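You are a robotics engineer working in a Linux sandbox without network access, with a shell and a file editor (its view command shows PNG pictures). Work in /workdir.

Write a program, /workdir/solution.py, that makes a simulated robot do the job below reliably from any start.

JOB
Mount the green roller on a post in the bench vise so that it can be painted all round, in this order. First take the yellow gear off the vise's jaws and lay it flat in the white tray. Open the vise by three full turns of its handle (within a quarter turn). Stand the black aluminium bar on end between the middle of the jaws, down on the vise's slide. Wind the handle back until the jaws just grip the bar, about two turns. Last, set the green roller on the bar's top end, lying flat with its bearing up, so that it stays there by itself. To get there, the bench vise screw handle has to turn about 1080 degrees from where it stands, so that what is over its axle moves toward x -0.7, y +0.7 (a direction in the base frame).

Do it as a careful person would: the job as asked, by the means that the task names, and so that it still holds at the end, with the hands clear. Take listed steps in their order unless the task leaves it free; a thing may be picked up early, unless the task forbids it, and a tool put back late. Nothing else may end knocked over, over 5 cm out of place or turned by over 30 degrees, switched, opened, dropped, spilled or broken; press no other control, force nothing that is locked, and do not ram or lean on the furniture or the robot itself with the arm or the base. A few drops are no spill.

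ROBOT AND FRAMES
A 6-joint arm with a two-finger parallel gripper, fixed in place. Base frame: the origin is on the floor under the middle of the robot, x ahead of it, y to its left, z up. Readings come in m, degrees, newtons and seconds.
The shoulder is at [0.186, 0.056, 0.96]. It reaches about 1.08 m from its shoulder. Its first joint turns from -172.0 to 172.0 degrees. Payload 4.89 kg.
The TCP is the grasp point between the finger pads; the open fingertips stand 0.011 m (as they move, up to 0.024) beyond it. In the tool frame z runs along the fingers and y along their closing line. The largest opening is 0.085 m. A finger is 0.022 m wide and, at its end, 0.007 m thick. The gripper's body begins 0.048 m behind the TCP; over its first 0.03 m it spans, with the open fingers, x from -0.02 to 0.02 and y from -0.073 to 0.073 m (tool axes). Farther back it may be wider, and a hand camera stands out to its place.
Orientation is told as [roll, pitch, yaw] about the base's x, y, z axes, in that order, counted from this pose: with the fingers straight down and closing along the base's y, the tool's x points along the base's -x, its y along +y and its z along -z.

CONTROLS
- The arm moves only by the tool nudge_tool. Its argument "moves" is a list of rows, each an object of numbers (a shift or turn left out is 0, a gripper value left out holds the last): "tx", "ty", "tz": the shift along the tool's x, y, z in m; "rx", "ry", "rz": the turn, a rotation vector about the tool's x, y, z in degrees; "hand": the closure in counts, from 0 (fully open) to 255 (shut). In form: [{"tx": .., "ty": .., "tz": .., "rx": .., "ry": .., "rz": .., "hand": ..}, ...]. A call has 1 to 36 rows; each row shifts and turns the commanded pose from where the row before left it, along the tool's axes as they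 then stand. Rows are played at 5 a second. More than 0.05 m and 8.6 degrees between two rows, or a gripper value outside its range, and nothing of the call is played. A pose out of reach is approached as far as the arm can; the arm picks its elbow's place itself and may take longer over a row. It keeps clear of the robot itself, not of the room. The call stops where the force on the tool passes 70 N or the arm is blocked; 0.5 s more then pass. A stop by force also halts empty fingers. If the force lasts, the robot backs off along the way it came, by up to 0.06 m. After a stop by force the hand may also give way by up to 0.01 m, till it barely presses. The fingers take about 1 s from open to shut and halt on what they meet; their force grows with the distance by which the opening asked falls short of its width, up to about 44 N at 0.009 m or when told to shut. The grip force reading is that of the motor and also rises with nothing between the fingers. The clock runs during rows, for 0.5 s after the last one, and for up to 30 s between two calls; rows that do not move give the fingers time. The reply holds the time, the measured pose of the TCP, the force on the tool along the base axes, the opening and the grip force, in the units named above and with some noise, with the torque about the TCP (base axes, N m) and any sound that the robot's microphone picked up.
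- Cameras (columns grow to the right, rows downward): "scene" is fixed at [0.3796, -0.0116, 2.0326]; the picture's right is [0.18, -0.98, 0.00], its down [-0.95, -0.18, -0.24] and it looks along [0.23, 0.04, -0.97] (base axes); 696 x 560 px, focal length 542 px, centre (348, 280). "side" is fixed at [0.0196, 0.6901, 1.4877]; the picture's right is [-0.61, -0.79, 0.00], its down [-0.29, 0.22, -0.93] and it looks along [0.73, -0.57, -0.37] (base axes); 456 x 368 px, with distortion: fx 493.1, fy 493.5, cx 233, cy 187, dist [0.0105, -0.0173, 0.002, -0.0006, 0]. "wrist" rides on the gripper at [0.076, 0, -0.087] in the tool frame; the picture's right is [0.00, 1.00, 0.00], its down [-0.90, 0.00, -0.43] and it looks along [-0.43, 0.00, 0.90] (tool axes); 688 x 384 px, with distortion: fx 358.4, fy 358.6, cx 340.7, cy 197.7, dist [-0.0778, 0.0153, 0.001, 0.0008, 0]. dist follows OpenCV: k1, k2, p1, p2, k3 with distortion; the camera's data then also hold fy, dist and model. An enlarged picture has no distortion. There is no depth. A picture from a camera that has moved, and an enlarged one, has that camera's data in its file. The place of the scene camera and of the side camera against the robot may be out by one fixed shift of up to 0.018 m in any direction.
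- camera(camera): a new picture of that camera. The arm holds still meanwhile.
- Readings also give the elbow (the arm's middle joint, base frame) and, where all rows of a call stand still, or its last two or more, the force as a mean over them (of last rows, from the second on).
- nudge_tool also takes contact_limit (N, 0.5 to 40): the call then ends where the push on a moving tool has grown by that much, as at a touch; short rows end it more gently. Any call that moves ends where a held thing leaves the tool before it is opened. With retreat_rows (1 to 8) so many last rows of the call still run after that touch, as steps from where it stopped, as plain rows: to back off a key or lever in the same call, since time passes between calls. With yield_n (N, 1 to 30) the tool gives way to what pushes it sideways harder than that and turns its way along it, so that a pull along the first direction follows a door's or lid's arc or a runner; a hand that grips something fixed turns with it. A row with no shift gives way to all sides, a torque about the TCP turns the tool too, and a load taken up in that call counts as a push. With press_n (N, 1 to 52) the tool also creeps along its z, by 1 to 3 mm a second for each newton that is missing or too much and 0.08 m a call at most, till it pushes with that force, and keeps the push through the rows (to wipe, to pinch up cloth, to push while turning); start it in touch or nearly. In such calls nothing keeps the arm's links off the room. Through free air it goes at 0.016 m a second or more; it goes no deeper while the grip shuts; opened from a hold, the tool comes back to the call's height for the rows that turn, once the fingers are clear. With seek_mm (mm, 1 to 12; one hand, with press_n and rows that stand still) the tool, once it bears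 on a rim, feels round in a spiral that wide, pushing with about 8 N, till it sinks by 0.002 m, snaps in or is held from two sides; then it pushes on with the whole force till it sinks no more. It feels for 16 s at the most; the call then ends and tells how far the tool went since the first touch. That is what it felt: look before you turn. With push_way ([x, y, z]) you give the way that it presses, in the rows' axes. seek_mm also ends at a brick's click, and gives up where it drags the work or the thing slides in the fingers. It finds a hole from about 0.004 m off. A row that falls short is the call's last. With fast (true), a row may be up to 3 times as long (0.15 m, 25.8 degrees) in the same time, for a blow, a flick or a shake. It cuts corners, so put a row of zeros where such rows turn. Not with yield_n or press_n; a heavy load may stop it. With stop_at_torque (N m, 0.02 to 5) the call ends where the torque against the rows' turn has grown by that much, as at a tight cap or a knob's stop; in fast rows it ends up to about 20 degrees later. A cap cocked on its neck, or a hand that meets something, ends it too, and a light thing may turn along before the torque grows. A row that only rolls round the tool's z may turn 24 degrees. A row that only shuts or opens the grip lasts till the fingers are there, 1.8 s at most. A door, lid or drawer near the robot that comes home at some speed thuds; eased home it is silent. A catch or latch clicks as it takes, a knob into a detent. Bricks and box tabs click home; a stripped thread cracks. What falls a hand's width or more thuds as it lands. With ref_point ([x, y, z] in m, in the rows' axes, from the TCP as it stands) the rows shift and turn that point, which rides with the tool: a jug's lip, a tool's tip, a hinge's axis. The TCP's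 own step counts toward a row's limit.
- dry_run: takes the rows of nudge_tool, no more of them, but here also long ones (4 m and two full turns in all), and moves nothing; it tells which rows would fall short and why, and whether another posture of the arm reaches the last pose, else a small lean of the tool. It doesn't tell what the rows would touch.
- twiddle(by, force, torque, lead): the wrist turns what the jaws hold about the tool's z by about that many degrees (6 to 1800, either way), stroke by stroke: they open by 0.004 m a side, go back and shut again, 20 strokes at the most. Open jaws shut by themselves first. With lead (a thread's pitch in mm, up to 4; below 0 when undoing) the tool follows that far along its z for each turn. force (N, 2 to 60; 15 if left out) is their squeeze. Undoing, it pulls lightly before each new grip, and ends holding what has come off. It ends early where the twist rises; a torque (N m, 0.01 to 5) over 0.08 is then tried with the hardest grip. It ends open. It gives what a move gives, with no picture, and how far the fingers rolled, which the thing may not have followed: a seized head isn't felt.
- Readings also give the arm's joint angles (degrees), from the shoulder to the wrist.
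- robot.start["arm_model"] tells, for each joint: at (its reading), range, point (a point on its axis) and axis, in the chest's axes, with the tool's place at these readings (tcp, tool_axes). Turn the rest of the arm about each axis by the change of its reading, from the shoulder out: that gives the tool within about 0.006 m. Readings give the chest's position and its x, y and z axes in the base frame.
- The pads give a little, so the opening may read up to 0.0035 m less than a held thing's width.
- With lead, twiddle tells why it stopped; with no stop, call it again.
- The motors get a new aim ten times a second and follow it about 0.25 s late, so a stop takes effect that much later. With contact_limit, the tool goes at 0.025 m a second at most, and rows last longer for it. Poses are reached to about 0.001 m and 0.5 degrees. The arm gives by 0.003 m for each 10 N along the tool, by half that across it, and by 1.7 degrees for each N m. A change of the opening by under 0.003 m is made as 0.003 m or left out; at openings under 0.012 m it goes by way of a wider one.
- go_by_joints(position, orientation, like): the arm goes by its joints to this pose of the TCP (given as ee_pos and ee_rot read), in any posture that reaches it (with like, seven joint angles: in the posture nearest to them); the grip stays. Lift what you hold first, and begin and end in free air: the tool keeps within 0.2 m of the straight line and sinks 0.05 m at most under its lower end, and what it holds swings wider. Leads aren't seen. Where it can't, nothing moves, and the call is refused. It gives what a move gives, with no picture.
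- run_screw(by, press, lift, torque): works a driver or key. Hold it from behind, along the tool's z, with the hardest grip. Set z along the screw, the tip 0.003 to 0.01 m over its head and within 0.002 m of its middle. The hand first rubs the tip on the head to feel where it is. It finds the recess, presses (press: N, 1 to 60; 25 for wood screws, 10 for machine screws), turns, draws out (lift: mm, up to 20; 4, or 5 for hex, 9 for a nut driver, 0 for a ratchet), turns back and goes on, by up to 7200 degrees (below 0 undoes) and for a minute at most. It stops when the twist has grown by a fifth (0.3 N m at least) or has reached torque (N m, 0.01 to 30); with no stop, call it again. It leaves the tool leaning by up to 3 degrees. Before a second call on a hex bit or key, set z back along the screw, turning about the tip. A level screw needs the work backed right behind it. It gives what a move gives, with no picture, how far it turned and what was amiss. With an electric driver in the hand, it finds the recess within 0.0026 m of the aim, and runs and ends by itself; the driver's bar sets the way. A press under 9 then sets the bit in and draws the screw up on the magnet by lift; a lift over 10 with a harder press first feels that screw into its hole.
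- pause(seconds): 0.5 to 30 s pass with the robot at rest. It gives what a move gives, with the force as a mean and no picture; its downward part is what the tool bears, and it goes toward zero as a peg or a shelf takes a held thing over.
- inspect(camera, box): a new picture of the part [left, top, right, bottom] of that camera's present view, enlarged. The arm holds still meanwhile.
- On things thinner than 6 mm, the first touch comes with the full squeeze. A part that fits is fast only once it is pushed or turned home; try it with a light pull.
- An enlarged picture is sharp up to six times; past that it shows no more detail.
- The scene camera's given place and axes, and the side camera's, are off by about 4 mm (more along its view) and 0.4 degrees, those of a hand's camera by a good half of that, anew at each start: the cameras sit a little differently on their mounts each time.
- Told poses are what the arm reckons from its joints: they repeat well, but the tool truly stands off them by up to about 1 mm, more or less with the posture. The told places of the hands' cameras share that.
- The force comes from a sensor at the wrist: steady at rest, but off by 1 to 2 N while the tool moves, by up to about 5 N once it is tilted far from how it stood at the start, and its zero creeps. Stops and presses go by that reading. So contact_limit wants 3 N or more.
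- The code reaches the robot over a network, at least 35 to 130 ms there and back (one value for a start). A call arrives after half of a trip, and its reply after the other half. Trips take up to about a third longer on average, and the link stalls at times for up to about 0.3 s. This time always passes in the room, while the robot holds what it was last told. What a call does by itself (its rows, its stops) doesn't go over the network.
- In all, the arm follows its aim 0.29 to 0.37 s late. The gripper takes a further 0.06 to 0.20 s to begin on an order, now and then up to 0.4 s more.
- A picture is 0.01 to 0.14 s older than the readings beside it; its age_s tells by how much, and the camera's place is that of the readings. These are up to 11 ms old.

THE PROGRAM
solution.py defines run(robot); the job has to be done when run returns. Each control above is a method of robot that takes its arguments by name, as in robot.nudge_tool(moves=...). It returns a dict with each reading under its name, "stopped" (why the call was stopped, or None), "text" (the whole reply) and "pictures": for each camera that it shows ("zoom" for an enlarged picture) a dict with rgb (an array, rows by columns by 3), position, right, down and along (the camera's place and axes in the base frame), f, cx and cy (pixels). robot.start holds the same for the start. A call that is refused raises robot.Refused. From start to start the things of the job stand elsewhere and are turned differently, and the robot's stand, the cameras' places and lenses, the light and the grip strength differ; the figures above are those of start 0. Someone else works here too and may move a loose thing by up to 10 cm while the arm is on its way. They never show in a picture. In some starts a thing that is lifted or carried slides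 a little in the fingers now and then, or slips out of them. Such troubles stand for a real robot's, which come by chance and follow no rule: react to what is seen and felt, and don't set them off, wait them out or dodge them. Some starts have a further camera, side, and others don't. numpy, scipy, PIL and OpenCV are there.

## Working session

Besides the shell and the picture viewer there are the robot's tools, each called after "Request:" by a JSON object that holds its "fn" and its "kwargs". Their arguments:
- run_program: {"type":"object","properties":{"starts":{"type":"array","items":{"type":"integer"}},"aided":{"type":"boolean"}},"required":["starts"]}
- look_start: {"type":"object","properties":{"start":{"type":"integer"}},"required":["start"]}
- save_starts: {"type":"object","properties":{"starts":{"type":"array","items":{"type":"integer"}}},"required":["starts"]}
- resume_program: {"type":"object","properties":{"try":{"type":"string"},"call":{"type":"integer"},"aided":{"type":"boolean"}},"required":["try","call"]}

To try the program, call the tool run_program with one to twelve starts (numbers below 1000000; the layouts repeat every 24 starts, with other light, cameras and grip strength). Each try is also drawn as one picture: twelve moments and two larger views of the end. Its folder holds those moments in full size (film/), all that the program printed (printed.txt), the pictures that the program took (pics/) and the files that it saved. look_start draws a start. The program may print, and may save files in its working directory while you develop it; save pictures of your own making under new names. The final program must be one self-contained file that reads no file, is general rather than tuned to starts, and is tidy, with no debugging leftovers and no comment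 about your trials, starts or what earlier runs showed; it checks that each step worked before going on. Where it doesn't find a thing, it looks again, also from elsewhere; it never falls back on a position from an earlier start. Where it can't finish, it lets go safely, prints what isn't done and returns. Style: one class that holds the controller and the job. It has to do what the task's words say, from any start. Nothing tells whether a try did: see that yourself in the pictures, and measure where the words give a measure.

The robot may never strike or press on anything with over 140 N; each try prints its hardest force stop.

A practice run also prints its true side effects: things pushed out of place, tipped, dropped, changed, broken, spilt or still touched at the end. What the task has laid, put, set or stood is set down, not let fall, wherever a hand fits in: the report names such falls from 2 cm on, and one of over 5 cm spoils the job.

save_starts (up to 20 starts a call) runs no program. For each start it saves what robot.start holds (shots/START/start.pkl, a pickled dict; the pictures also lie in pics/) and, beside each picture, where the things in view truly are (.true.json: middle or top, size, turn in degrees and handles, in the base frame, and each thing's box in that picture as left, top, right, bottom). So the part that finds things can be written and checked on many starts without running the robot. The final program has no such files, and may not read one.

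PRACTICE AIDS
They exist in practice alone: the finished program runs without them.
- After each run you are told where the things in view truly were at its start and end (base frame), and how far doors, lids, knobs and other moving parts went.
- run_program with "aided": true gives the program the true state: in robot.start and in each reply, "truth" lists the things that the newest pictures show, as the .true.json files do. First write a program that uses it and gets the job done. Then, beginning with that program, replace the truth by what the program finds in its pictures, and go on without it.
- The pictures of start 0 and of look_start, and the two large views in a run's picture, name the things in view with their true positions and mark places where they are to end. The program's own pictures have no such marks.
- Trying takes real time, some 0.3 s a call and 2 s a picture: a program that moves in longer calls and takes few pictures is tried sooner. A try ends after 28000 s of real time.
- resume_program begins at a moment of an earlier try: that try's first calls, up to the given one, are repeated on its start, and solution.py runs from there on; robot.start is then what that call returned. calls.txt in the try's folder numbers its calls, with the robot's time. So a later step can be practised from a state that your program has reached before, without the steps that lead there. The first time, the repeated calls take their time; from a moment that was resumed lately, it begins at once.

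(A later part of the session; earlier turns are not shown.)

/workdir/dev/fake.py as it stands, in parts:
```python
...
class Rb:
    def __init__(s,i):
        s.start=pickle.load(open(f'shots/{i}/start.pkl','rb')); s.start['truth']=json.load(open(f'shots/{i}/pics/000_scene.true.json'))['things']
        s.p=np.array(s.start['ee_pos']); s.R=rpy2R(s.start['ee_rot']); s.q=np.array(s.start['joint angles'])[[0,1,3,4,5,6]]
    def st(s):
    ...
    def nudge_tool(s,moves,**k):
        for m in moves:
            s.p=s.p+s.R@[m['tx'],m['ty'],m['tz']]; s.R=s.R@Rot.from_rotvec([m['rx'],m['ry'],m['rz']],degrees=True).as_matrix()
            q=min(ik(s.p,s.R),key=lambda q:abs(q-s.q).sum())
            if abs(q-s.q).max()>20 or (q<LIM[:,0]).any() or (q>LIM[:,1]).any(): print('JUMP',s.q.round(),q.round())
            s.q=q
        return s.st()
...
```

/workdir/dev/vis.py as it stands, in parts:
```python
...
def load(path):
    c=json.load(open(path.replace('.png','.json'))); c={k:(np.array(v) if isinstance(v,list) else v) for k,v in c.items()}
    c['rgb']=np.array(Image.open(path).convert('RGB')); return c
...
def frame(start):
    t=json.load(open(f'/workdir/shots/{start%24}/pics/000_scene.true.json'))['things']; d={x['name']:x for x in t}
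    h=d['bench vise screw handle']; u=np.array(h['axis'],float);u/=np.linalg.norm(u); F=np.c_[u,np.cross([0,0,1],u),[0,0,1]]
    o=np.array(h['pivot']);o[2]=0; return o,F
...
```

View /workdir/v/a.png

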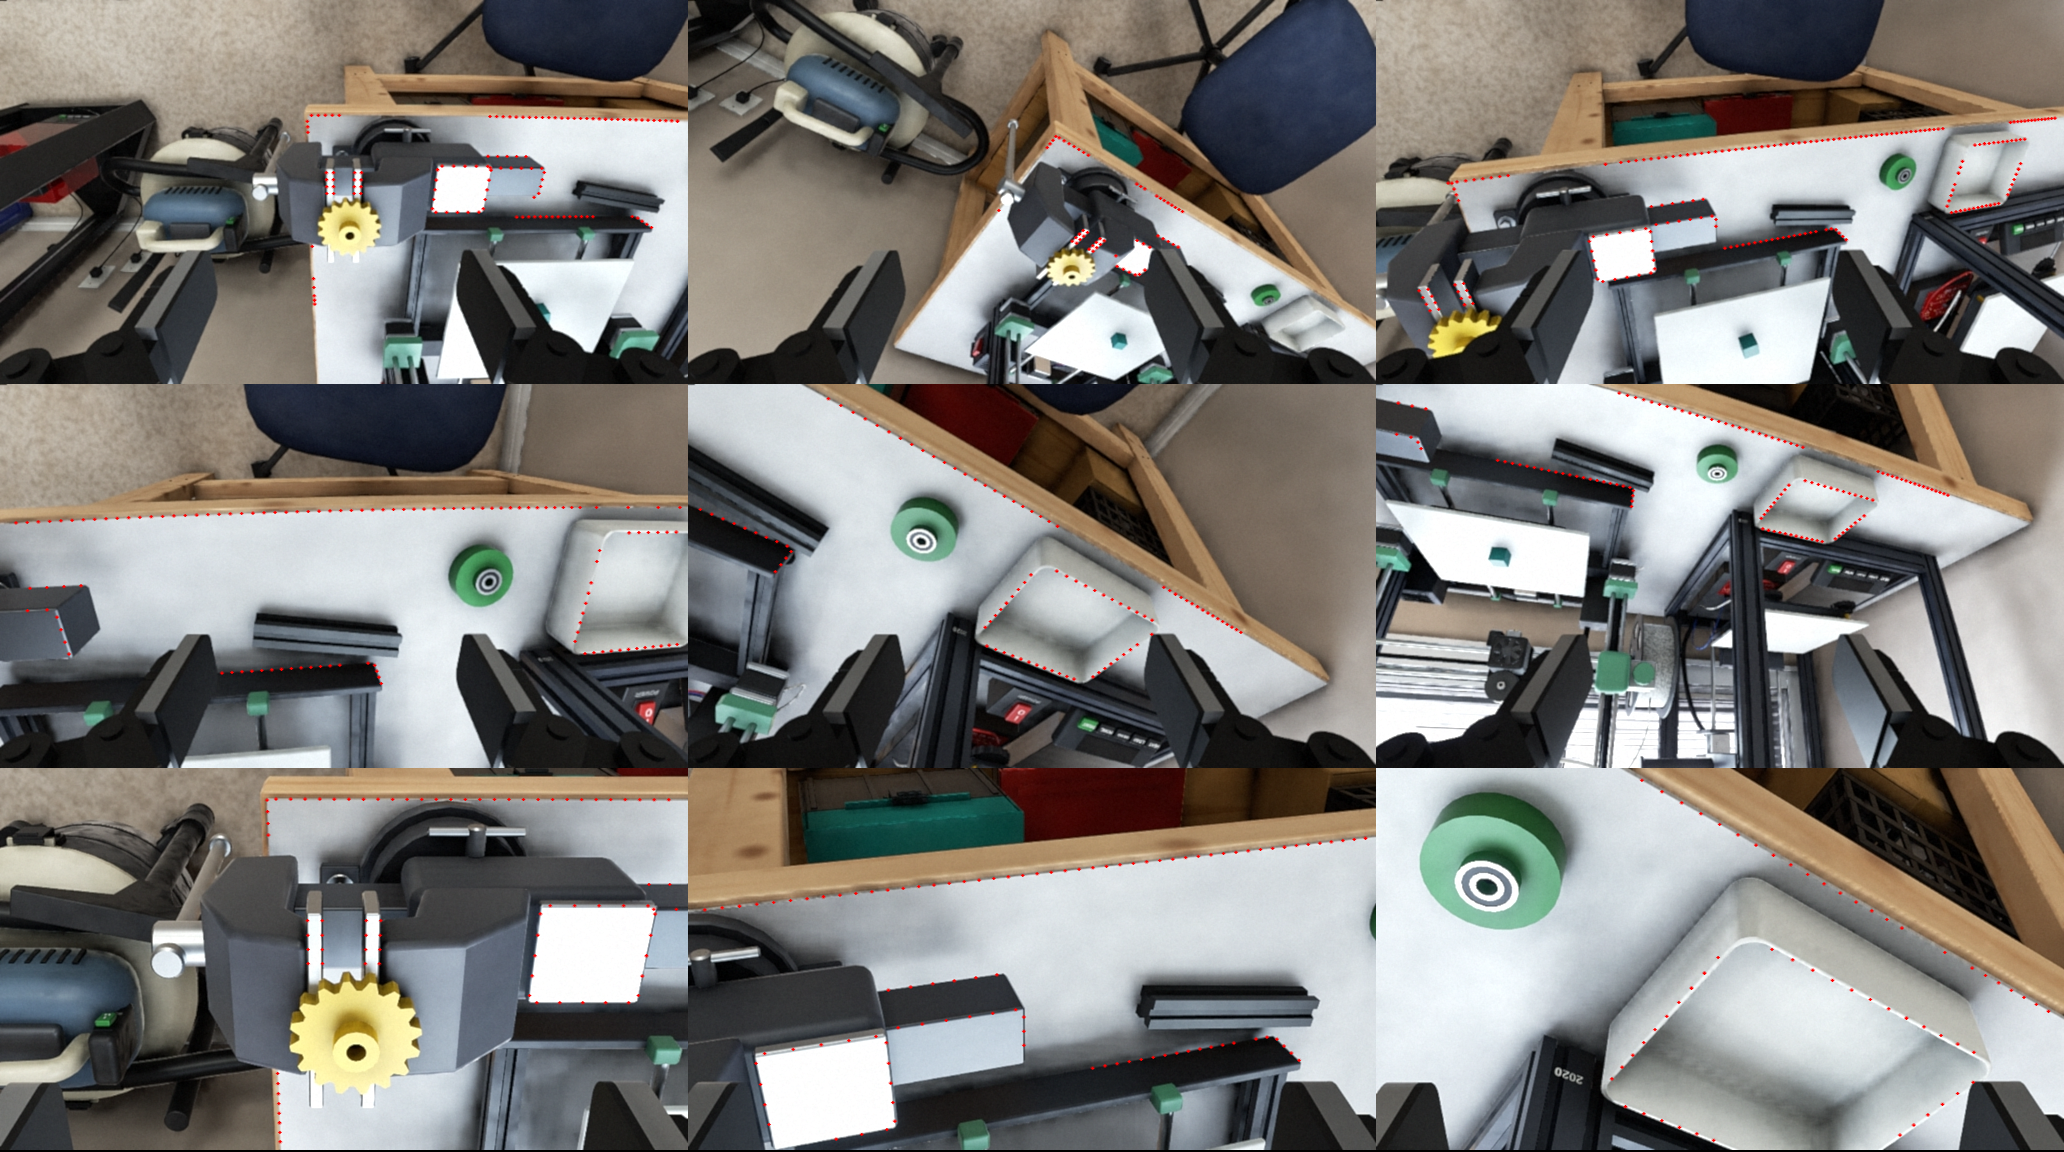

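```bash
cd /workdir; mkdir -p src; cat > src/a_head.py <<'E'
"""Mount the green roller on a post in the bench vise.

Poses are 4 x 4 matrices in the vise frame: its origin lies on the floor under the
middle of the fixed jaw's face, x runs along the screw toward the handle, y toward
the back of the bench and z up.  Lengths are in m and angles in degrees.
"""
import itertools

import cv2
import numpy as np
from scipy.ndimage import map_coordinates
from scipy.optimize import least_squares
from scipy.spatial.transform import Rotation


class ViseJob:
    """The controller and the job."""

    # The arm.
    UPPER_ARM, FOREARM, SIDE_STEP, WRIST, TOOL = 0.425, 0.392, 0.134, 0.100, 0.242
    JOINTS = [0, 1, 3, 4, 5, 6]
    JOINT_LOW = np.array([-160.0, -25.0, 9.0, -60.0, 14.0, -171.0])
    JOINT_HIGH = np.array([160.0, 105.0, 152.0, 265.0, 160.0, 171.0])
    FINGERS_DOWN = np.diag([-1.0, 1.0, -1.0, 1.0])
    FULL_OPENING = 0.085

    # The vise and the things.
    BENCH_Z, SLIDE_Z, AXLE_Z, JAW_Z = 0.885, 0.965, 0.970, 1.042
    PITCH = 0.004
    HANDLE_X = 0.071
    HANDLE_LENGTH, HANDLE_RADIUS, CRANK_RADIUS = 0.140, 0.0045, 0.075
    BAR_LENGTH, BAR_WIDTH = 0.120, 0.020
    GEAR_RADIUS, GEAR_DISC, GEAR_HEIGHT, HUB_RADIUS = 0.026, 0.008, 0.018, 0.009
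    ROLLER_RADIUS, ROLLER_HEIGHT, BEARING_TOP = 0.025, 0.016, 0.022
    TRAY_HALF, TRAY_HEIGHT, TRAY_FLOOR = np.array([0.065, 0.055]), 0.040, 0.004
    WIDTH = {"gear": 2 * HUB_RADIUS, "bar": BAR_WIDTH, "roller": 2 * ROLLER_RADIUS}

    # What stands fixed round the vise, as (name, lowest corner, highest corner).
    FIXTURES = [
        ("bench", (-1.10, -0.056, 0.0), (0.055, 0.70, BENCH_Z)),
        ("vise", (-0.125, -0.055, BENCH_Z), (0.023, 0.055, 0.925)),
        ("vise", (-0.138, -0.030, 0.920), (-0.018, 0.030, 0.983)),
        ("vise", (-0.080, -0.030, 0.970), (-0.025, 0.030, 1.036)),
        ("vise", (-0.040, -0.030, 1.010), (0.0, 0.030, JAW_Z)),
        ("vise", (-0.0055, -0.045, 1.017), (0.0, 0.045, JAW_Z)),
        ("printer", (-0.400, 0.0825, BENCH_Z), (-0.070, 0.55, 0.926)),
        ("printer", (-0.310, 0.078, 0.920), (-0.165, 0.14, 0.942)),
        ("printer", (-0.365, 0.115, 0.920), (-0.110, 0.38, 0.980)),
        ("printer", (-0.490, 0.230, BENCH_Z), (0.010, 0.45, 1.36)),
        ("printer", (-1.00, 0.085, BENCH_Z), (-0.541, 0.55, 1.48)),
        ("printer", (-0.550, 0.100, 1.33), (-0.470, 0.55, 1.42)),
        ("chair", (-0.75, -0.57, 0.0), (-0.31, -0.42, 0.96)),
        ("chair", (-0.75, -0.50, 0.0), (-0.28, 0.0, 0.58)),
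        ("floor", (0.05, -0.15, 0.0), (0.80, 0.70, 0.68)),
        ("wall", (-1.50, -1.50, 0.0), (-1.08, 0.70, 2.5)),
        ("wall", (-1.50, 0.60, 0.0), (1.50, 0.90, 2.5)),
    ]
    # The parts that the screw moves, with x counted from the moving jaw's face.
    SLIDING_PARTS = [
        ("vise", (-0.2175, -0.017, 0.929), (0.020, 0.017, SLIDE_Z)),
        ("vise", (0.0, -0.045, 1.017), (0.0055, 0.045, JAW_Z)),
        ("vise", (0.0, -0.030, 1.005), (0.042, 0.030, JAW_Z)),
        ("vise", (0.016, -0.030, 0.918), (0.058, 0.030, 1.010)),
        ("vise", (0.050, -0.022, 0.948), (0.084, 0.022, 0.992)),
    ]

    def __init__(self, robot):
        self.robot = robot
        self.reading = robot.start
        self.shoulder = np.add(robot.start["chest position"], robot.start["arm_model"]["point"][0])
        self.vise = np.eye(4)       # the vise frame in the base frame
        self.jaw_gap = 0.016
        self.handle_angle = 0.0     # from hanging down, rising as the vise opens
        self.things = {}            # name: pose of the middle of its underside (bar: of its middle)
        self.held = None            # (name, its pose in the tool frame)
        self.random = np.random.default_rng(0)

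E
cat > src/b_geom.py <<'E'
    # ------------------------------------------------------------------ geometry

    @staticmethod
    def turn(axis, degrees):
        """Turns about x (0), y (1) or z (2); an array of angles gives a stack of poses."""
        angle = np.radians(degrees)
        pose = np.tile(np.eye(4), np.shape(angle) + (1, 1))
        i, j = (axis + 1) % 3, (axis + 2) % 3
        pose[..., i, i] = pose[..., j, j] = np.cos(angle)
        pose[..., j, i] = np.sin(angle)
        pose[..., i, j] = -np.sin(angle)
        return pose

    @staticmethod
    def shift(x=0.0, y=0.0, z=0.0):
        """A shift; arrays give a stack of poses."""
        step = np.stack(np.broadcast_arrays(x, y, z), -1)
        pose = np.tile(np.eye(4), step.shape[:-1] + (1, 1))
        pose[..., :3, 3] = step
        return pose

    @staticmethod
    def apply(pose, points):
        return np.asarray(points) @ np.swapaxes(pose[..., :3, :3], -1, -2) + pose[..., None, :3, 3]

    @staticmethod
    def wrap(degrees, period=360.0):
        return (degrees + period / 2) % period - period / 2

    @staticmethod
    def yaw(pose, axis=0):
        return np.degrees(np.arctan2(pose[..., 1, axis], pose[..., 0, axis]))

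    @staticmethod
    def difference(a, b):
        """The shift and the rotation vector that lead from pose a to pose b, in a's axes."""
        step = np.linalg.inv(a) @ b
        return step[..., :3, 3], Rotation.from_matrix(step[..., :3, :3]).as_rotvec(degrees=True)

    def attitude(self, heading, tilt):
        """Level fingers that lean from straight down toward the camera's side, which faces `heading`."""
        return self.turn(2, np.add(heading, 180.0)) @ self.turn(1, tilt) @ self.FINGERS_DOWN

    def line(self, corners, step=0.02, turn_step=6.0):
        """Poses along straight lines through the corners, without the first."""
        poses = []
        for a, b in zip(corners, corners[1:]):
            move, spin = self.difference(a, b)
            count = int(max(np.linalg.norm(move) / step, np.linalg.norm(spin) / turn_step)) + 1
            share = np.linspace(0, 1, count + 1)[1:, None]
            part = self.shift(*(share * move).T)
            part[:, :3, :3] = Rotation.from_rotvec(share * spin, degrees=True).as_matrix()
            poses.extend(a @ part)
        return np.array(poses)

    # ---------------------------------------------------------------- kinematics

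    @property
    def tool_in_base(self):
        roll, pitch, yaw = self.reading["ee_rot"]
        return (self.shift(*self.reading["ee_pos"]) @ self.turn(2, yaw) @ self.turn(1, pitch)
                @ self.turn(0, roll) @ self.FINGERS_DOWN)

    @property
    def tool(self):
        return np.linalg.inv(self.vise) @ self.tool_in_base

    @property
    def joints(self):
        return np.array(self.reading["joint angles"], float)[self.JOINTS]

    @property
    def arm_base(self):
        return np.linalg.inv(self.vise) @ self.shift(*self.shoulder)

    def links(self, joints):
        """The frames of upper arm, forearm, first and second wrist link, and of the tool."""
        q = np.moveaxis(np.asarray(joints, float), -1, 0)
        upper = self.arm_base @ self.turn(2, q[0]) @ self.turn(1, q[1])
        fore = upper @ self.shift(z=self.UPPER_ARM) @ self.turn(1, q[2])
        wrist = fore @ self.shift(y=self.SIDE_STEP, z=self.FOREARM) @ self.turn(1, -q[3])
        hand = wrist @ self.shift(self.WRIST) @ self.turn(0, 90 - q[4])
        tool = hand @ self.shift(z=-self.TOOL) @ self.turn(2, -q[5]) @ self.FINGERS_DOWN
        return upper, fore, wrist, hand, tool

    def solve_joints(self, poses):
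        """Joint angles (elbow up) for tool poses, and whether each can be reached."""
        tool = np.linalg.inv(self.arm_base) @ poses
        x, y = np.moveaxis(tool[..., :2, 3] - self.TOOL * tool[..., :2, 2], -1, 0)
        side = np.arcsin(np.minimum(self.SIDE_STEP / np.hypot(x, y), 1))
        swing = self.wrap(np.degrees(np.arctan2(y, x) - side))
        hand = self.turn(2, -swing) @ tool @ self.FINGERS_DOWN @ self.shift(z=self.TOOL)
        pitch = np.degrees(np.arctan2(hand[..., 0, 2], hand[..., 2, 2]))
        bend = np.degrees(np.arcsin(np.clip(hand[..., 1, 2], -1, 1)))
        roll = -self.yaw(self.turn(0, bend) @ self.turn(1, -pitch) @ hand)
        ahead = hand[..., 0, 3] - self.WRIST * np.cos(np.radians(pitch))
        up = hand[..., 2, 3] + self.WRIST * np.sin(np.radians(pitch))
        a, b = self.UPPER_ARM, self.FOREARM
        elbow = np.arccos(np.clip((ahead ** 2 + up ** 2 - a * a - b * b) / (2 * a * b), -1, 1))
        lean = np.degrees(np.arctan2(ahead, up) - np.arctan2(b * np.sin(elbow), a + b * np.cos(elbow)))
        elbow = np.degrees(elbow)
        q = np.stack([swing, lean, elbow, (lean + elbow - pitch + 76) % 360 - 76, bend + 90, roll], -1)
        return q, ((q > self.JOINT_LOW) & (q < self.JOINT_HIGH)).all(-1)

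    # ---------------------------------------------------------------- collisions

    @staticmethod
    def beads(rods):
        """Rows of (x, y, z, radius) that fill rods given as (end, end, radius)."""
        rows = []
        for a, b, radius in rods:
            count = int(np.linalg.norm(np.subtract(b, a)) / max(1.2 * radius, 0.006)) + 2
            rows.append(np.c_[np.linspace(a, b, count), np.full(count, radius)])
        return np.vstack(rows)

    @staticmethod
    def fingertip(opening):
        """How far the fingertips stand beyond the TCP."""
        return 0.024 - 0.013 * ((opening - 0.009) / 0.076) ** 2

    def hand_beads(self, opening):
        """The fingers, their links, the body and the camera, in the tool frame."""
        y, tip = opening / 2, self.fingertip(opening)
        knuckle = (0.056 + min(0.007, 0.16 * opening), -0.064 - 0.3 * opening)
        rods = [((x, y + 0.0035, tip - 0.0035), (x, y + 0.0035, tip - 0.034), 0.0035)
                for x in (-0.0075, 0, 0.0075)]
        for s in (-1, 1):
            rods += [((0.0045 * s, y + 0.0095, tip - 0.010), (0.0045 * s, y + 0.0095, tip - 0.036), 0.0035),
                     ((0.008 * s, y + 0.008, tip - 0.046), (0.008 * s, y + 0.022, tip - 0.054), 0.0075),
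                     ((0.007 * s, y + 0.022, tip - 0.054), (0.007 * s, *knuckle), 0.008),
                     ((0.013 * s, y + 0.007, tip - 0.044), (0.013 * s, 0.013, -0.080), 0.007)]
        rods += [((0, *knuckle), (0, 0.030, -0.095), 0.012), ((0, 0.012, -0.064), (0, 0.024, -0.085), 0.017)]
        finger = self.beads(rods)
        body = self.beads([((0, 0, -0.125), (0, 0, -0.20), 0.046),
                           ((-0.048, -0.022, -0.089), (-0.048, 0.022, -0.089), 0.011),
                           ((-0.045, -0.020, -0.113), (-0.045, 0.020, -0.113), 0.016),
                           ((0.081, -0.005, -0.100), (0.081, 0.005, -0.100), 0.024)])
        return np.vstack([finger, finger * (1, -1, 1, 1), body])

    def thing_beads(self, name):
        if name == "bar":
            end = self.BAR_LENGTH / 2 - 0.005
            return self.beads([((-end, y, z), (end, y, z), 0.006)
                               for y in (-0.005, 0.005) for z in (-0.005, 0.005)])
        radius, half = {"gear": (self.GEAR_RADIUS, self.GEAR_DISC / 2),
                        "roller": (self.ROLLER_RADIUS, self.ROLLER_HEIGHT / 2)}[name]
        ring = self.apply(self.turn(2, np.arange(0, 360, 20)), [(radius - half, 0, half)])[:, 0]
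        return np.c_[np.vstack([ring, (0, 0, half)]), np.full(len(ring) + 1, half)]

    def arm_beads(self, frames):
        """The beads of each arm link for the frames that `links` gives, with room to spare."""
        side = self.SIDE_STEP
        shapes = [[((0, side, 0), (0, side, self.UPPER_ARM), 0.072)],
                  [((0, side, 0), (0, 0, 0), 0.075), ((0, 0.007, 0), (0, 0.007, self.FOREARM), 0.058)],
                  [((0, -side - 0.01, 0), (0, 0, 0), 0.06), ((-0.02, 0, 0), (self.WRIST, 0, 0), 0.06)],
                  [((0, 0, 0.02), (0, 0, -0.06), 0.058)]]
        return [self.place(frame, self.beads(rods)) for frame, rods in zip(frames, shapes)]

    def place(self, poses, beads):
        points = self.apply(poses, beads[:, :3])
        return np.concatenate([points, np.broadcast_to(beads[:, 3:], points.shape[:-1] + (1,))], -1)

    def obstacles(self, skip=()):
        """Boxes as (pose, lowest corner, highest corner)."""
        boxes = [(name, np.eye(4), low, high) for name, low, high in self.FIXTURES]
        boxes += [(name, self.shift(self.jaw_gap), low, high) for name, low, high in self.SLIDING_PARTS]
        handle = self.shift(self.jaw_gap + self.HANDLE_X, 0, self.AXLE_Z) @ self.turn(0, self.handle_angle)
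        boxes.append(("handle", handle, (-0.008, -0.008, -self.HANDLE_LENGTH - 0.005), (0.008, 0.008, 0.025)))
        for name, pose in self.things.items():
            if name == "tray":
                (x, y), top, wall = self.TRAY_HALF, self.TRAY_HEIGHT, 0.004
                boxes += [(name, pose @ self.turn(2, angle), (a - wall, -b, 0), (a, b, top))
                          for angle, a, b in ((0, x, y), (90, y, x), (180, x, y), (270, y, x))]
            elif name == "bar":
                half = np.array([self.BAR_LENGTH, self.BAR_WIDTH, self.BAR_WIDTH]) / 2
                boxes.append((name, pose, -half, half))
            else:
                radius, top = {"gear": (self.GEAR_RADIUS, self.GEAR_HEIGHT),
                               "roller": (self.ROLLER_RADIUS, self.BEARING_TOP)}[name]
                boxes += [(name, pose @ self.turn(2, angle), (-radius, -0.6 * radius, 0), (radius, 0.6 * radius, top))
                          for angle in (0, 60, 120)]
        return [box[1:] for box in boxes if box[0] not in skip]

    def distance(self, beads, skip=()):
        """How far each set of beads stays from the obstacles (0.1 at most)."""
        nearest = np.full(beads.shape[:-1], 0.1)
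        points, radii = beads[..., :3], beads[..., 3]
        for pose, low, high in self.obstacles(skip):
            local = (points - pose[:3, 3]) @ pose[:3, :3]
            outside = local - np.clip(local, low, high)
            nearest = np.minimum(nearest, np.sqrt(np.einsum("...i,...i", outside, outside)) - radii)
        return nearest.min(-1)

    def clearance(self, joints, opening, held=None, skip=()):
        """How far arm, hand and load stay from the room and from the robot's own body."""
        frames = self.links(joints)
        hand = self.hand_beads(opening)
        if held:
            hand = np.vstack([hand, self.place(held[1], self.thing_beads(held[0]))])
            skip = (*skip, held[0])
        arm = self.arm_beads(frames)
        room = self.distance(np.concatenate([*arm, self.place(frames[-1], hand)], -2), skip)
        ball = self.place(frames[-1], np.array([(0, 0, -0.045, 0.085), (0.07, 0, -0.10, 0.035)]))
        column = self.place(self.arm_base + 0 * frames[0], self.beads([((0, 0, 0), (0, 0, -0.3), 0.12)]))
        body = np.concatenate([arm[0], arm[1], column], -2)
        apart = np.linalg.norm(ball[..., :, None, :3] - body[..., None, :, :3], axis=-1)
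        own = (apart - ball[..., :, None, 3] - body[..., None, :, 3]).min((-1, -2))
        return np.minimum(room, own + 0.02)

    def room_at(self, poses, opening, held=None, skip=()):
        """The clearance at tool poses; -1 where they are out of reach."""
        joints, reached = self.solve_joints(poses)
        room = np.full(reached.shape, -1.0)
        if reached.any():
            room[reached] = self.clearance(joints[reached], opening, held, skip)
        return room

    def room_along(self, poses, opening, held=None, skip=()):
        """The least clearance along a path; -1 if the arm cannot follow it smoothly."""
        joints, reached = self.solve_joints(poses)
        if not reached.all() or (len(poses) > 1 and np.abs(np.diff(joints, axis=0)).max() > 30):
            return -1.0
        return self.clearance(joints, opening, held, skip).min()

E
cat > src/c_motion.py <<'E'
    # -------------------------------------------------------------------- motion

    @property
    def opening(self):
        return float(np.clip(self.reading["finger_gap"], 0, self.FULL_OPENING))

    def play(self, poses, **options):
        """Lead the tool through the poses; gives the reason if it was stopped."""
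        for first in range(0, len(poses), 36):
            part = np.concatenate([[self.tool], poses[first:first + 36]])
            steps = np.hstack(self.difference(part[:-1], part[1:]))
            rows = [dict(zip(("tx", "ty", "tz", "rx", "ry", "rz"), map(float, step))) for step in steps]
            self.reading = self.robot.nudge_tool(moves=rows, **options)
            if self.reading["stopped"]:
                return self.reading["stopped"]
        return None

    def move(self, *corners, step=0.02, **options):
        return self.play(self.line([self.tool, *corners], step), **options)

    def set_hand(self, opening):
        counts = int(round(255 * (1 - np.clip(opening / self.FULL_OPENING, 0, 1))))
        self.reading = self.robot.nudge_tool(moves=[{"hand": counts}, {"hand": counts}])

    def force(self):
        """The force on the resting tool."""
        self.reading = self.robot.pause(seconds=0.5)
        return self.vise[:3, :3].T @ self.reading["contact_force"]

    def joint_path(self, corners, step, turn_step):
        """Joint angles along straight lines in joint space, with short steps of the tool."""
        path = []
        for a, b in zip(corners, corners[1:]):
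            poses = self.links(np.linspace(a, b, 21))[-1]
            move, spin = (np.linalg.norm(part, axis=1).max() for part in self.difference(poses[:-1], poses[1:]))
            count = int(20 * max(move / step, spin / turn_step)) + 1
            path.extend(np.linspace(a, b, count + 1)[1:])
        return np.array(path)

    def route(self, goal):
        """Corners in joint space that lead through free air to the goal's joint angles."""
        start = self.joints
        ends = self.clearance(np.array([start, goal]), self.opening, self.held)

        def free(corners):
            path = self.joint_path(corners, 0.015, 6.0)
            points = self.links(path)[-1][:, :3, 3]
            needed = np.minimum(0.03, np.minimum(
                ends[0] - 0.003 + 0.15 * np.linalg.norm(points - self.tool[:3, 3], axis=1),
                ends[1] - 0.003 + 0.15 * np.linalg.norm(points - points[-1], axis=1)))
            return (self.clearance(path, self.opening, self.held) > needed).all()

        if free([start, goal]):
            return [start, goal]
        for attempt in range(300):
            shares = [0.5] if attempt < 4 else np.sort(self.random.uniform(-0.2, 1.2, 2).clip(0, 1))
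            vias = [start + share * (goal - start) - (0, 8 + 8 * (attempt % 4), 0, 0, 0, 0)
                    + self.random.normal(0, min(30, attempt / 3), 6) * (0.5, 0.5, 1, 1, 1, 1) for share in shares]
            corners = [start, *np.clip(vias, self.JOINT_LOW, self.JOINT_HIGH), goal]
            if free(corners):
                return corners
        raise RuntimeError("found no free way for the arm")

    def travel(self, pose):
        """Go to the pose through free air."""
        goal, reached = self.solve_joints(pose)
        if not reached:
            raise RuntimeError("a pose is out of reach")
        for _ in range(3):
            stopped = self.play(self.links(self.joint_path(self.route(goal), 0.04, 7.5))[-1])
            if not stopped and np.linalg.norm(self.difference(self.tool, pose)[0]) < 0.005:
                return
        raise RuntimeError(f"the arm did not get through ({stopped})")

E
cat > src/d_plan.py <<'E'
    # ------------------------------------------------------------ grips and ways

    def grip_opening(self, name, spare):
        return min(self.WIDTH[name] + 2 * spare, self.FULL_OPENING)

    def pinch(self, name, point, heading, tilt):
        """Tool poses whose pads close round `point` with their lowest corner level with it."""
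        tip, lean = self.fingertip(self.WIDTH[name]), np.radians(tilt)
        drop = tip * np.cos(lean) + 0.011 * np.abs(np.sin(lean))
        ahead = (tip - 0.005) * np.sin(lean) - 0.006 * np.clip(np.divide(tilt, 45), -1, 1) * np.cos(lean)
        angle = np.radians(heading)
        return (self.shift(point[..., 0] - ahead * np.cos(angle), point[..., 1] - ahead * np.sin(angle),
                           point[..., 2] + drop) @ self.attitude(heading, tilt))

    def viewpoint(self, grasp):
        """From where the hand looks at a thing before it takes it."""
        return self.shift(z=0.035) @ grasp @ self.shift(z=-0.06)

    def carry_path(self, start, end, held, spin):
        """A low way for a load between two tool poses, on which it turns by `spin` about the vertical.

        The load goes along a straight line as seen from above, and no higher than it must.
        """
        name, grip = held
        opening = self.WIDTH[name]
        first, last = (start @ grip)[:3, 3], (end @ grip)[:3, 3]
        tip_over = self.difference(start, self.turn(2, -spin) @ end)[1]
        count = int(max(np.linalg.norm(last - first) / 0.02, (abs(spin) + np.linalg.norm(tip_over)) / 6)) + 3
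        share = np.linspace(0, 1, count)
        poses = np.tile(np.eye(4), (count, 1, 1))
        poses[:, :3, :3] = start[:3, :3] @ Rotation.from_rotvec(share[:, None] * tip_over, degrees=True).as_matrix()
        poses = self.turn(2, share * spin) @ poses
        track = first + share[:, None] * (last - first)
        poses[:, :2, 3] = track[:, :2] - (poses @ grip)[:, :2, 3]
        poses[:, 2, 3] = -(poses @ grip)[:, 2, 3]
        if np.abs(np.diff(self.solve_joints(self.shift(z=track[:, 2]) @ poses)[0], axis=0)).max() > 60:
            return None
        beads = np.vstack([self.hand_beads(opening), self.place(grip, self.thing_beads(name))])
        beads = self.place(poses, beads)
        height = np.full(count, 1.25)
        sinking = np.ones(count, bool)
        while sinking.any():
            lower = beads[sinking] + (height[sinking, None, None] - 0.012) * np.array([0, 0, 1, 0])
            sinking[sinking] = self.distance(lower, (name,)) > 0.014
            height[sinking] -= 0.012
        height[[0, -1]] = np.maximum(height[[0, -1]], (first[2], last[2]))
        steps = np.abs(np.arange(count) - np.arange(count)[:, None])
        height = (height - 0.018 * np.maximum(steps - 1, 0)).max(1)
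        poses = self.shift(z=height) @ poses
        return poses if self.room_along(poses, opening, held) > 0.004 else None

    def rate(self, poses, name, spare, skip=()):
        """The cost of standing at tool poses with the fingers round a thing: infinite if they cannot."""
        opening, skip = self.grip_opening(name, spare), (name, *skip)
        room = self.room_at(poses, opening, skip=(*skip, "bench"))
        fits = room > 0.001
        for lift, needed in ((0.0, 0.0), (0.015, 0.001), (0.035, 0.001)):
            fits[fits] = self.room_at(self.shift(z=lift) @ poses[fits], opening, skip=skip) > needed
        joints = self.solve_joints(poses)[0]
        to_limit = np.minimum(joints - self.JOINT_LOW, self.JOINT_HIGH - joints)
        cost = 4 * np.exp(-room.clip(0) / 0.004) + 2 * np.exp(-to_limit.clip(0) / 6).sum(-1)
        return np.where(fits, cost, np.inf)

    def rate_grasps(self, poses, name):
        cost = self.rate(poses, name, 0.003)
        fits = np.isfinite(cost)
        views = self.viewpoint(poses[fits])
        smooth = np.abs(self.solve_joints(views)[0] - self.solve_joints(poses[fits])[0]).max(-1) < 90
        fits[fits] = smooth & (self.room_at(views, self.FULL_OPENING) > 0.012)
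        steepness = -(poses[:, 2, :3] @ (-0.43, 0, 0.90))
        return np.where(fits, cost + 3 * (1 - steepness), np.inf)

    def choose(self, name, pairs):
        """The cheapest (cost, grasp, release) that has a way between: (grasp, release, spin)."""
        ranked = []
        for cost, grasp, release in pairs:
            a, b = self.solve_joints(np.array([grasp, release]))[0]
            ranked.append((cost + np.abs(a - b)[3:].sum() / 120, grasp, release))
        for _, grasp, release in sorted(ranked, key=lambda entry: entry[0])[:40]:
            held = (name, np.linalg.inv(grasp) @ self.things[name])
            if self.way(grasp, release, held) is not None:
                return grasp, release
        return None

    def way(self, start, end, held):
        """The carry path that turns the short way round if it can, else the long way."""
        spin = self.wrap(self.yaw(end, 1) - self.yaw(start, 1))
        path = self.carry_path(start, end, held, spin)
        if path is None and abs(spin) > 60:
            path = self.carry_path(start, end, held, spin - np.copysign(360, spin))
        return path

    def plan_disc(self, name, spots, spot_costs):
        """How to take the gear or the roller so that it can be laid flat at one of the spots."""
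        lift = np.array([0, 0, self.GEAR_DISC + 0.001 if name == "gear" else 0.002])
        headings = np.arange(0, 360, 7.5)
        pairs = []
        for tilt in (-20, -10, 0, 10, 20, 28, 35, 41, 46, 51, 56, 61):
            grasps = self.pinch(name, self.things[name][:3, 3] + lift, headings, tilt)
            releases = self.pinch(name, spots[:, None] + lift, headings, tilt)
            take = self.rate_grasps(grasps, name)
            leave = (self.rate(releases, name, 0.004) + spot_costs[:, None]).ravel()
            releases = releases.reshape(-1, 4, 4)
            pairs += [(take[i] + leave[j] + abs(tilt) / 60, grasps[i], releases[j])
                      for i in np.argsort(take)[:12] for j in np.argsort(leave)[:12]
                      if np.isfinite(take[i] + leave[j])]
        return self.choose(name, pairs)

    def tray_spots(self):
        """Places for the gear on the tray's floor, and the cost of each for lying near a wall."""
        free = self.TRAY_HALF - self.GEAR_RADIUS - 0.010
        shares = np.array(list(itertools.product((-1, -0.5, 0, 0.5, 1), repeat=2)))
        spots = np.c_[shares * free, np.full(len(shares), self.TRAY_FLOOR)]
        return self.apply(self.things["tray"], spots), 1.5 * (shares ** 2).sum(1)

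    def bar_grasps(self, offsets, tilts):
        """Grasps of the lying bar as (poses, heading of the bar's far end, tilts, costs)."""
        bar = self.things["bar"]
        end, facing, offset, tilt, height = np.array(list(itertools.product(
            (0, 180), (0, 180), offsets, tilts, (0.002, 0.008)))).T
        toward = self.yaw(bar) + end
        points = bar[:3, 3] - offset[:, None] * self.turn(2, toward)[:, :3, 0]
        points[:, 2] += height - self.BAR_WIDTH / 2
        poses = self.pinch("bar", points, toward + facing, tilt)
        return poses, toward, self.rate_grasps(poses, "bar") + 200 * height

    def standing_bar(self, heading):
        """The bar's pose on the slide, its x axis down and its z axis toward `heading`."""
        middle = self.shift(self.jaw_gap / 2, 0, self.SLIDE_Z + self.BAR_LENGTH / 2)
        return middle @ self.turn(2, heading) @ self.turn(1, 90)

    def plan_bar(self):
        """How to take the lying bar by one end so that it can be stood between the jaws."""
        grasps, toward, take = self.bar_grasps((0.034, 0.042), np.arange(-50, 61, 10))
        lying = self.shift(*self.things["bar"][:3, 3]) @ self.turn(2, toward)
        pairs = []
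        for heading, across in ((90, 0), (270, 0), (0, 2), (180, 2)):
            releases = self.standing_bar(heading) @ np.linalg.inv(lying) @ grasps
            cost = take + self.rate(releases, "bar", 0.006) + across
            pairs += [(cost[i], grasps[i], releases[i]) for i in np.flatnonzero(np.isfinite(cost))]
        return self.choose("bar", pairs)

    def crank_poses(self, attitude, angles, jaw_gaps, back=0.0):
        """Tool poses that put the shut fingertips just through the plane in which the handle turns."""
        angles = np.radians(angles)
        tips = self.shift(jaw_gaps + self.HANDLE_X - 0.015 + back, self.CRANK_RADIUS * np.sin(angles),
                          self.AXLE_Z - self.CRANK_RADIUS * np.cos(angles))
        return tips @ attitude @ self.shift(z=-self.fingertip(0))

    def plan_crank(self):
        """The attitude, nearest to square on, in which the fingers can go all round the axle."""
        options = [(np.hypot(heading, tilt - 78) + abs(roll) / 15,
                    self.attitude(180 + heading, tilt) @ self.turn(2, roll))
                   for heading in range(-40, 21, 10) for tilt in (85, 75, 65, 55) for roll in (0, 90, -90, 180)]
        angles = np.arange(0, 361, 15)
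        for _, attitude in sorted(options, key=lambda option: option[0]):
            rings = [self.crank_poses(attitude, angles, self.jaw_gap, back) for back in (0.0, 0.04, 0.08)]
            joints = self.solve_joints(np.array(rings))[0]
            if (joints[..., 4].min() > 22 and np.ptp(joints[..., 5]) < 120
                    and min(self.room_along(ring, 0.0, skip=("handle",)) for ring in rings) > 0.006):
                return attitude
        raise RuntimeError("the hand cannot go round the handle's axle")

E
cat > dev/offl.py <<'E'
import pickle,json,sys,time
src=''.join(open(f'/workdir/src/{n}.py').read() for n in ('a_head','b_geom','c_motion','d_plan'))
exec(src)
np.set_printoptions(precision=3,suppress=True,linewidth=200)
class Rb: pass
def make(i):
    r=Rb(); r.start=pickle.load(open(f'/workdir/shots/{i}/start.pkl','rb')); d={x['name']:x for x in json.load(open(f'/workdir/shots/{i}/pics/000_scene.true.json'))['things']}
    j=ViseJob(r); h=d['bench vise screw handle']; yaw=np.degrees(np.arctan2(h['axis'][1],h['axis'][0]))
    j.vise=j.shift(*h['pivot'][:2])@j.turn(2,yaw)@j.shift(-0.0823); I=np.linalg.inv(j.vise)
    P=lambda p,z,y:I@j.shift(p[0],p[1],z)@j.turn(2,y)
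    j.things={'gear':P(d['printed gear']['centre'],1.042,0),'roller':P(d['printed roller']['centre'],.885,0),'bar':P(d['profile offcut']['centre'],.895,d['profile offcut']['yaw']),'tray':P(d['flake tray']['top'],.885,d['flake tray']['yaw']+90)}
    return j
def desc(j,T,op,skip):
    tilt=np.degrees(np.arctan2(T[2,0],-T[2,2])); q=j.solve_joints(T)[0]
    return f'h{j.wrap(j.yaw(T,1)+90):5.0f} t{tilt:4.0f} q{q.round().astype(int)} c{1000*j.clearance(q,op,skip=skip):4.0f}'
if __name__=='__main__':
  for i in map(int,sys.argv[1:]) if sys.argv[1:] else range(24):
    j=make(i); t=time.time()
    assert abs(j.links(j.joints)[-1]-j.tool).max()<0.003 and abs(j.solve_joints(j.tool)[0]-j.joints).max()<.3
    def show(n,p):
        global t
        print(i,n,None if p is None else desc(j,p[0],j.WIDTH[n]+.006,(n,'bench'))+' -> '+desc(j,p[1],j.WIDTH[n]+.008,(n,'bench')),f'{time.time()-t:.1f}s'); t=time.time()
    p=j.plan_disc('gear',*j.tray_spots()); show('gear',p)
    j.things['gear']=j.things['tray']@j.shift(z=.004)
    try:
        A=j.plan_crank(); print(i,'crank',A[:3,2],A[:3,0],j.solve_joints(j.crank_poses(A,0,j.jaw_gap))[0].round(),f'{time.time()-t:.1f}s')
    except RuntimeError as e: print(i,e)
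    t=time.time(); j.jaw_gap=.028; show('bar',j.plan_bar())
    j.jaw_gap=.02; j.things['bar']=j.standing_bar(90)
    show('roller',j.plan_disc('roller',np.array([[.01,0,1.085]]),np.zeros(1)))
E
python3 dev/offl.py
```

```text
0 gear h -180 t  35 q[-39   0 107 111  55  97] c  12 -> h  172 t  35 q[  7  72  21 124  73 154] c  10 3.6s
0 the hand cannot go round the handle's axle
0 bar h  153 t  20 q[  1  36  83 139  84 164] c  12 -> h  -90 t -70 q[ -9  11 133 209 124  14] c  12 1.0s
0 roller h  -60 t -20 q[ 10  61  37 117  98  23] c  16 -> h  -90 t -20 q[-20  -1 103 120  98  24] c  20 1.7s
1 gear None 14.3s
1 the hand cannot go round the handle's axle
1 bar None 0.6s
1 roller h  172 t  20 q[-50  67  26 108  77 139] c  38 -> h  172 t  20 q[-87  14  82 100  70 102] c  20 3.6s
2 gear h  158 t  10 q[-16  10  90 101  80  97] c  10 -> h  165 t  10 q[ 41  65  25  97  84 146] c  16 6.6s
2 the hand cannot go round the handle's axle
2 bar h  -13 t  20 q[ 26  41  66  94 105 -49] c  25 -> h  -90 t -70 q[-22   7 138 214  70  -8] c  12 1.0s
2 roller h   38 t  10 q[ 34  45  63 108 100 -93] c  28 -> h    0 t  10 q[ -8  11  84  96 100 -98] c  20 2.3s
3 gear h -120 t  41 q[ 9 27 67 60 66 31] c  11 -> h  172 t  41 q[ 50  74  20 130  70 155] c   7 8.5s
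3 the hand cannot go round the handle's axle
3 bar h   16 t  10 q[ 47  53  45  93  99 -59] c  44 -> h  -90 t -80 q[ 33  21 130 229 123   6] c  11 0.7s
3 roller h -165 t  20 q[ 46  66  25 102  73 123] c  41 -> h -180 t  20 q[ 11   4  94 102  70 101] c  20 1.0s
4 gear h  112 t  20 q[-73  30  67 110  75 131] c  10 -> h  165 t  20 q[-23  58  40 110  74 129] c  19 5.1s
4 the hand cannot go round the handle's axle
4 bar h   99 t  30 q[-50  28 103 161  83 168] c  37 -> h  -90 t -60 q[-78  24 104 183  62 -18] c  11 0.8s
4 roller h   38 t  10 q[ -29   49   55  108   99 -112] c  28 -> h    0 t  10 q[ -65   38   45   86   99 -111] c  20 1.8s
5 gear h -180 t  35 q[-87   5 102 109  55  94] c  11 -> h  165 t  35 q[-40  72  20 125  76 159] c   8 5.6s
5 the hand cannot go round the handle's axle
5 bar h  110 t  40 q[ -37   45   80  160  110 -154] c  43 -> h  -90 t -50 q[-63   1 124 172 110  18] c  11 1.2s
5 roller h -165 t  20 q[-45  66  27 103  73 122] c  34 -> h -180 t  20 q[-81   5  93 101  70 100] c  20 1.7s
6 gear h  165 t  20 q[-59  12  89 101  70  91] c  11 -> h  172 t  20 q[ -6  63  31 109  76 138] c  14 5.3s
6 the hand cannot go round the handle's axle
6 bar h -165 t  30 q[-30  34  85 119  60  90] c  23 -> h  -90 t -60 q[-55   4 131 194  81  -5] c  11 1.0s
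6 roller h   38 t  10 q[ -8  53  47 100 100 -91] c  28 -> h    0 t  10 q[-47  15  79  94 100 -92] c  20 1.4s
7 gear h  172 t  35 q[ -1   6 101 112  55  98] c  11 -> h  165 t  35 q[ 47  71  23 126  74 156] c  17 1.9s
7 the hand cannot go round the handle's axle
7 bar h  160 t  20 q[ 37  34  87 138  79 148] c  22 -> h  -90 t -70 q[ 22  13 131 212 110   8] c  12 0.7s
7 roller h -165 t  20 q[ 42  63  31 103  72 118] c  19 -> h  172 t  20 q[  5   7  91 102  70 103] c  20 1.6s
8 gear None 13.2s
8 the hand cannot go round the handle's axle
8 bar None 0.5s
8 roller h -165 t  20 q[ 46  66  25 102  73 123] c  34 -> h -180 t  20 q[ 11   4  94 102  70 101] c  20 1.7s
9 gear h  158 t  20 q[-62  17  82 101  70  96] c  10 -> h  150 t  20 q[-11  59  40 117  81 155] c  19 5.7s
9 the hand cannot go round the handle's axle
9 bar None 0.5s
9 roller h   38 t  10 q[-13  53  46 101 100 -96] c  28 -> h    0 t  10 q[-51  21  71  93 100 -96] c  20 2.1s
10 gear h  135 t  41 q[ 36  17  96 140  58 134] c  11 -> h  150 t  41 q[ 81  75  20 133  75 162] c   9 3.2s
10 the hand cannot go round the handle's axle
10 bar None 0.5s
10 roller h -180 t  28 q[ 73  66  28 109  66 121] c  42 -> h  158 t  28 q[ 37  22  75 104  63 107] c  18 1.6s
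11 gear h  142 t  28 q[-59  19  84 116  65 117] c  11 -> h  165 t  28 q[-13  66  28 116  71 140] c  16 3.5s
11 the hand cannot go round the handle's axle
11 bar h  121 t  40 q[-32  33 103 174  79 166] c  12 -> h  -90 t -50 q[-53  13 111 174  84  -5] c  11 0.8s
11 roller h -165 t  20 q[-20  62  32  98  70 100] c  47 -> h  158 t  20 q[-57  23  70  97  70 101] c  18 1.3s
12 gear h  172 t  20 q[-91   0 102 105  70  97] c  11 -> h  172 t  20 q[-42  64  29 110  79 147] c  15 3.6s
12 the hand cannot go round the handle's axle
12 bar None 0.6s
12 roller h   22 t   0 q[-45  58  38  95  90 -67] c  23 -> h  -15 t   0 q[-82   4  91  95  90 -67] c  18 2.0s
13 gear None 12.0s
13 the hand cannot go round the handle's axle
13 bar h   40 t  30 q[ 12  52  50  92 119 -70] c  48 -> h  -90 t -60 q[-10   3 131 189 119  19] c  11 1.1s
13 roller h  -60 t -20 q[ 10  61  38 117  98  23] c  16 -> h  -90 t -20 q[-20  -1 103 120  98  24] c  20 1.5s
14 gear h  172 t  28 q[-42   3 102 111  62 102] c  11 -> h  165 t  28 q[  4  71  21 117  78 157] c  12 7.2s
14 the hand cannot go round the handle's axle
14 bar h  149 t  10 q[ -9  38  77 124  86 157] c  19 -> h  -90 t -80 q[-19  19 134 232 115   5] c  11 0.8s
14 roller h -165 t  20 q[ -2  60  37 107  72 120] c  34 -> h -180 t  20 q[-39   4  93  99  70  96] c  20 2.2s
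15 gear None 11.8s
15 the hand cannot go round the handle's axle
15 bar h   37 t  30 q[ 48  45  64 103 119 -78] c  51 -> h  -90 t -60 q[ 21   6 128 193 108  11] c  11 0.8s
15 roller h -165 t  20 q[ 42  64  31 103  72 118] c  34 -> h  172 t  20 q[  5   7  91 102  70 103] c  20 1.1s
16 gear None 11.8s
16 the hand cannot go round the handle's axle
16 bar h   47 t  30 q[-45  45  66 112 120 -92] c  62 -> h  -90 t -60 q[-71   6 128 193 106  10] c  11 0.7s
16 roller h -165 t  20 q[-49  63  31 103  72 117] c  49 -> h  172 t  20 q[-86   7  90 102  70 102] c  20 1.2s
17 gear h  128 t  51 q[-99  22  97 159  55 146] c  11 -> h  150 t  51 q[-56  80  14 142  70 163] c   2 0.9s
17 the hand cannot go round the handle's axle
17 bar h   -6 t   0 q[-68  55  42  97  90 -62] c  23 -> h  -90 t -90 q[-88  39 106 235  92   0] c   5 0.7s
17 roller h  165 t  35 q[-63  66  33 124  65 138] c  34 -> h  150 t  35 q[-99  25  75 113  58 115] c  17 1.4s
18 gear None 10.2s
18 the hand cannot go round the handle's axle
18 bar h   43 t  30 q[-38  44  66 105 120 -80] c  52 -> h  -90 t -60 q[-61   6 128 191 115  15] c  11 1.0s
18 roller h -165 t  20 q[-45  66  27 103  73 122] c  34 -> h -180 t  20 q[-81   5  93 101  70 100] c  20 1.5s
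19 gear None 0.7s
19 the hand cannot go round the handle's axle
19 bar None 0.2s
19 roller h  142 t  46 q[-60  77  19 140  74 164] c  23 -> h  135 t  46 q[-95  28  79 140  57 140] c  17 0.8s
20 gear None 11.5s
20 the hand cannot go round the handle's axle
20 bar h -138 t  20 q[-50  46  61 106  70  88] c  16 -> h  -90 t -70 q[-49  13 129 207 128  16] c  12 1.0s
20 roller h -172 t  20 q[-40  68  23 105  75 135] c  34 -> h -180 t  20 q[-74   2  96 104  71 107] c  20 1.5s
21 gear h -172 t  35 q[-92  11  92  97  56  79] c  11 -> h  172 t  35 q[-45  70  24 123  70 148] c  14 3.6s
21 the hand cannot go round the handle's axle
21 bar h  -32 t  10 q[-54  48  53  92  94 -21] c  27 -> h  -90 t -80 q[-70  21 131 231 110   4] c  11 0.6s
21 roller h -165 t  20 q[-49  63  31 103  72 117] c  25 -> h  172 t  20 q[-86   7  90 102  70 102] c  20 1.3s
22 gear h -120 t  41 q[-77  23  72  63  63  35] c  11 -> h  165 t  41 q[-36  75  18 133  77 164] c   5 3.4s
22 the hand cannot go round the handle's axle
22 bar None 0.7s
22 roller h -172 t  20 q[-40  68  23 105  75 135] c  34 -> h -180 t  20 q[-74   2  97 104  71 107] c  20 1.5s
23 gear h -112 t  41 q[-80  30  61  55  70  25] c  11 -> h  165 t  41 q[-40  74  21 133  74 161] c  11 12.4s
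23 the hand cannot go round the handle's axle
23 bar h    8 t  10 q[-47  55  41  90  98 -55] c   6 -> h  -90 t -80 q[-59  21 131 230 120   6] c  11 0.9s
23 roller h -165 t  20 q[-45  66  27 103  73 122] c  34 -> h -180 t  20 q[-81   5  93 101  70 100] c  20 1.7s
```

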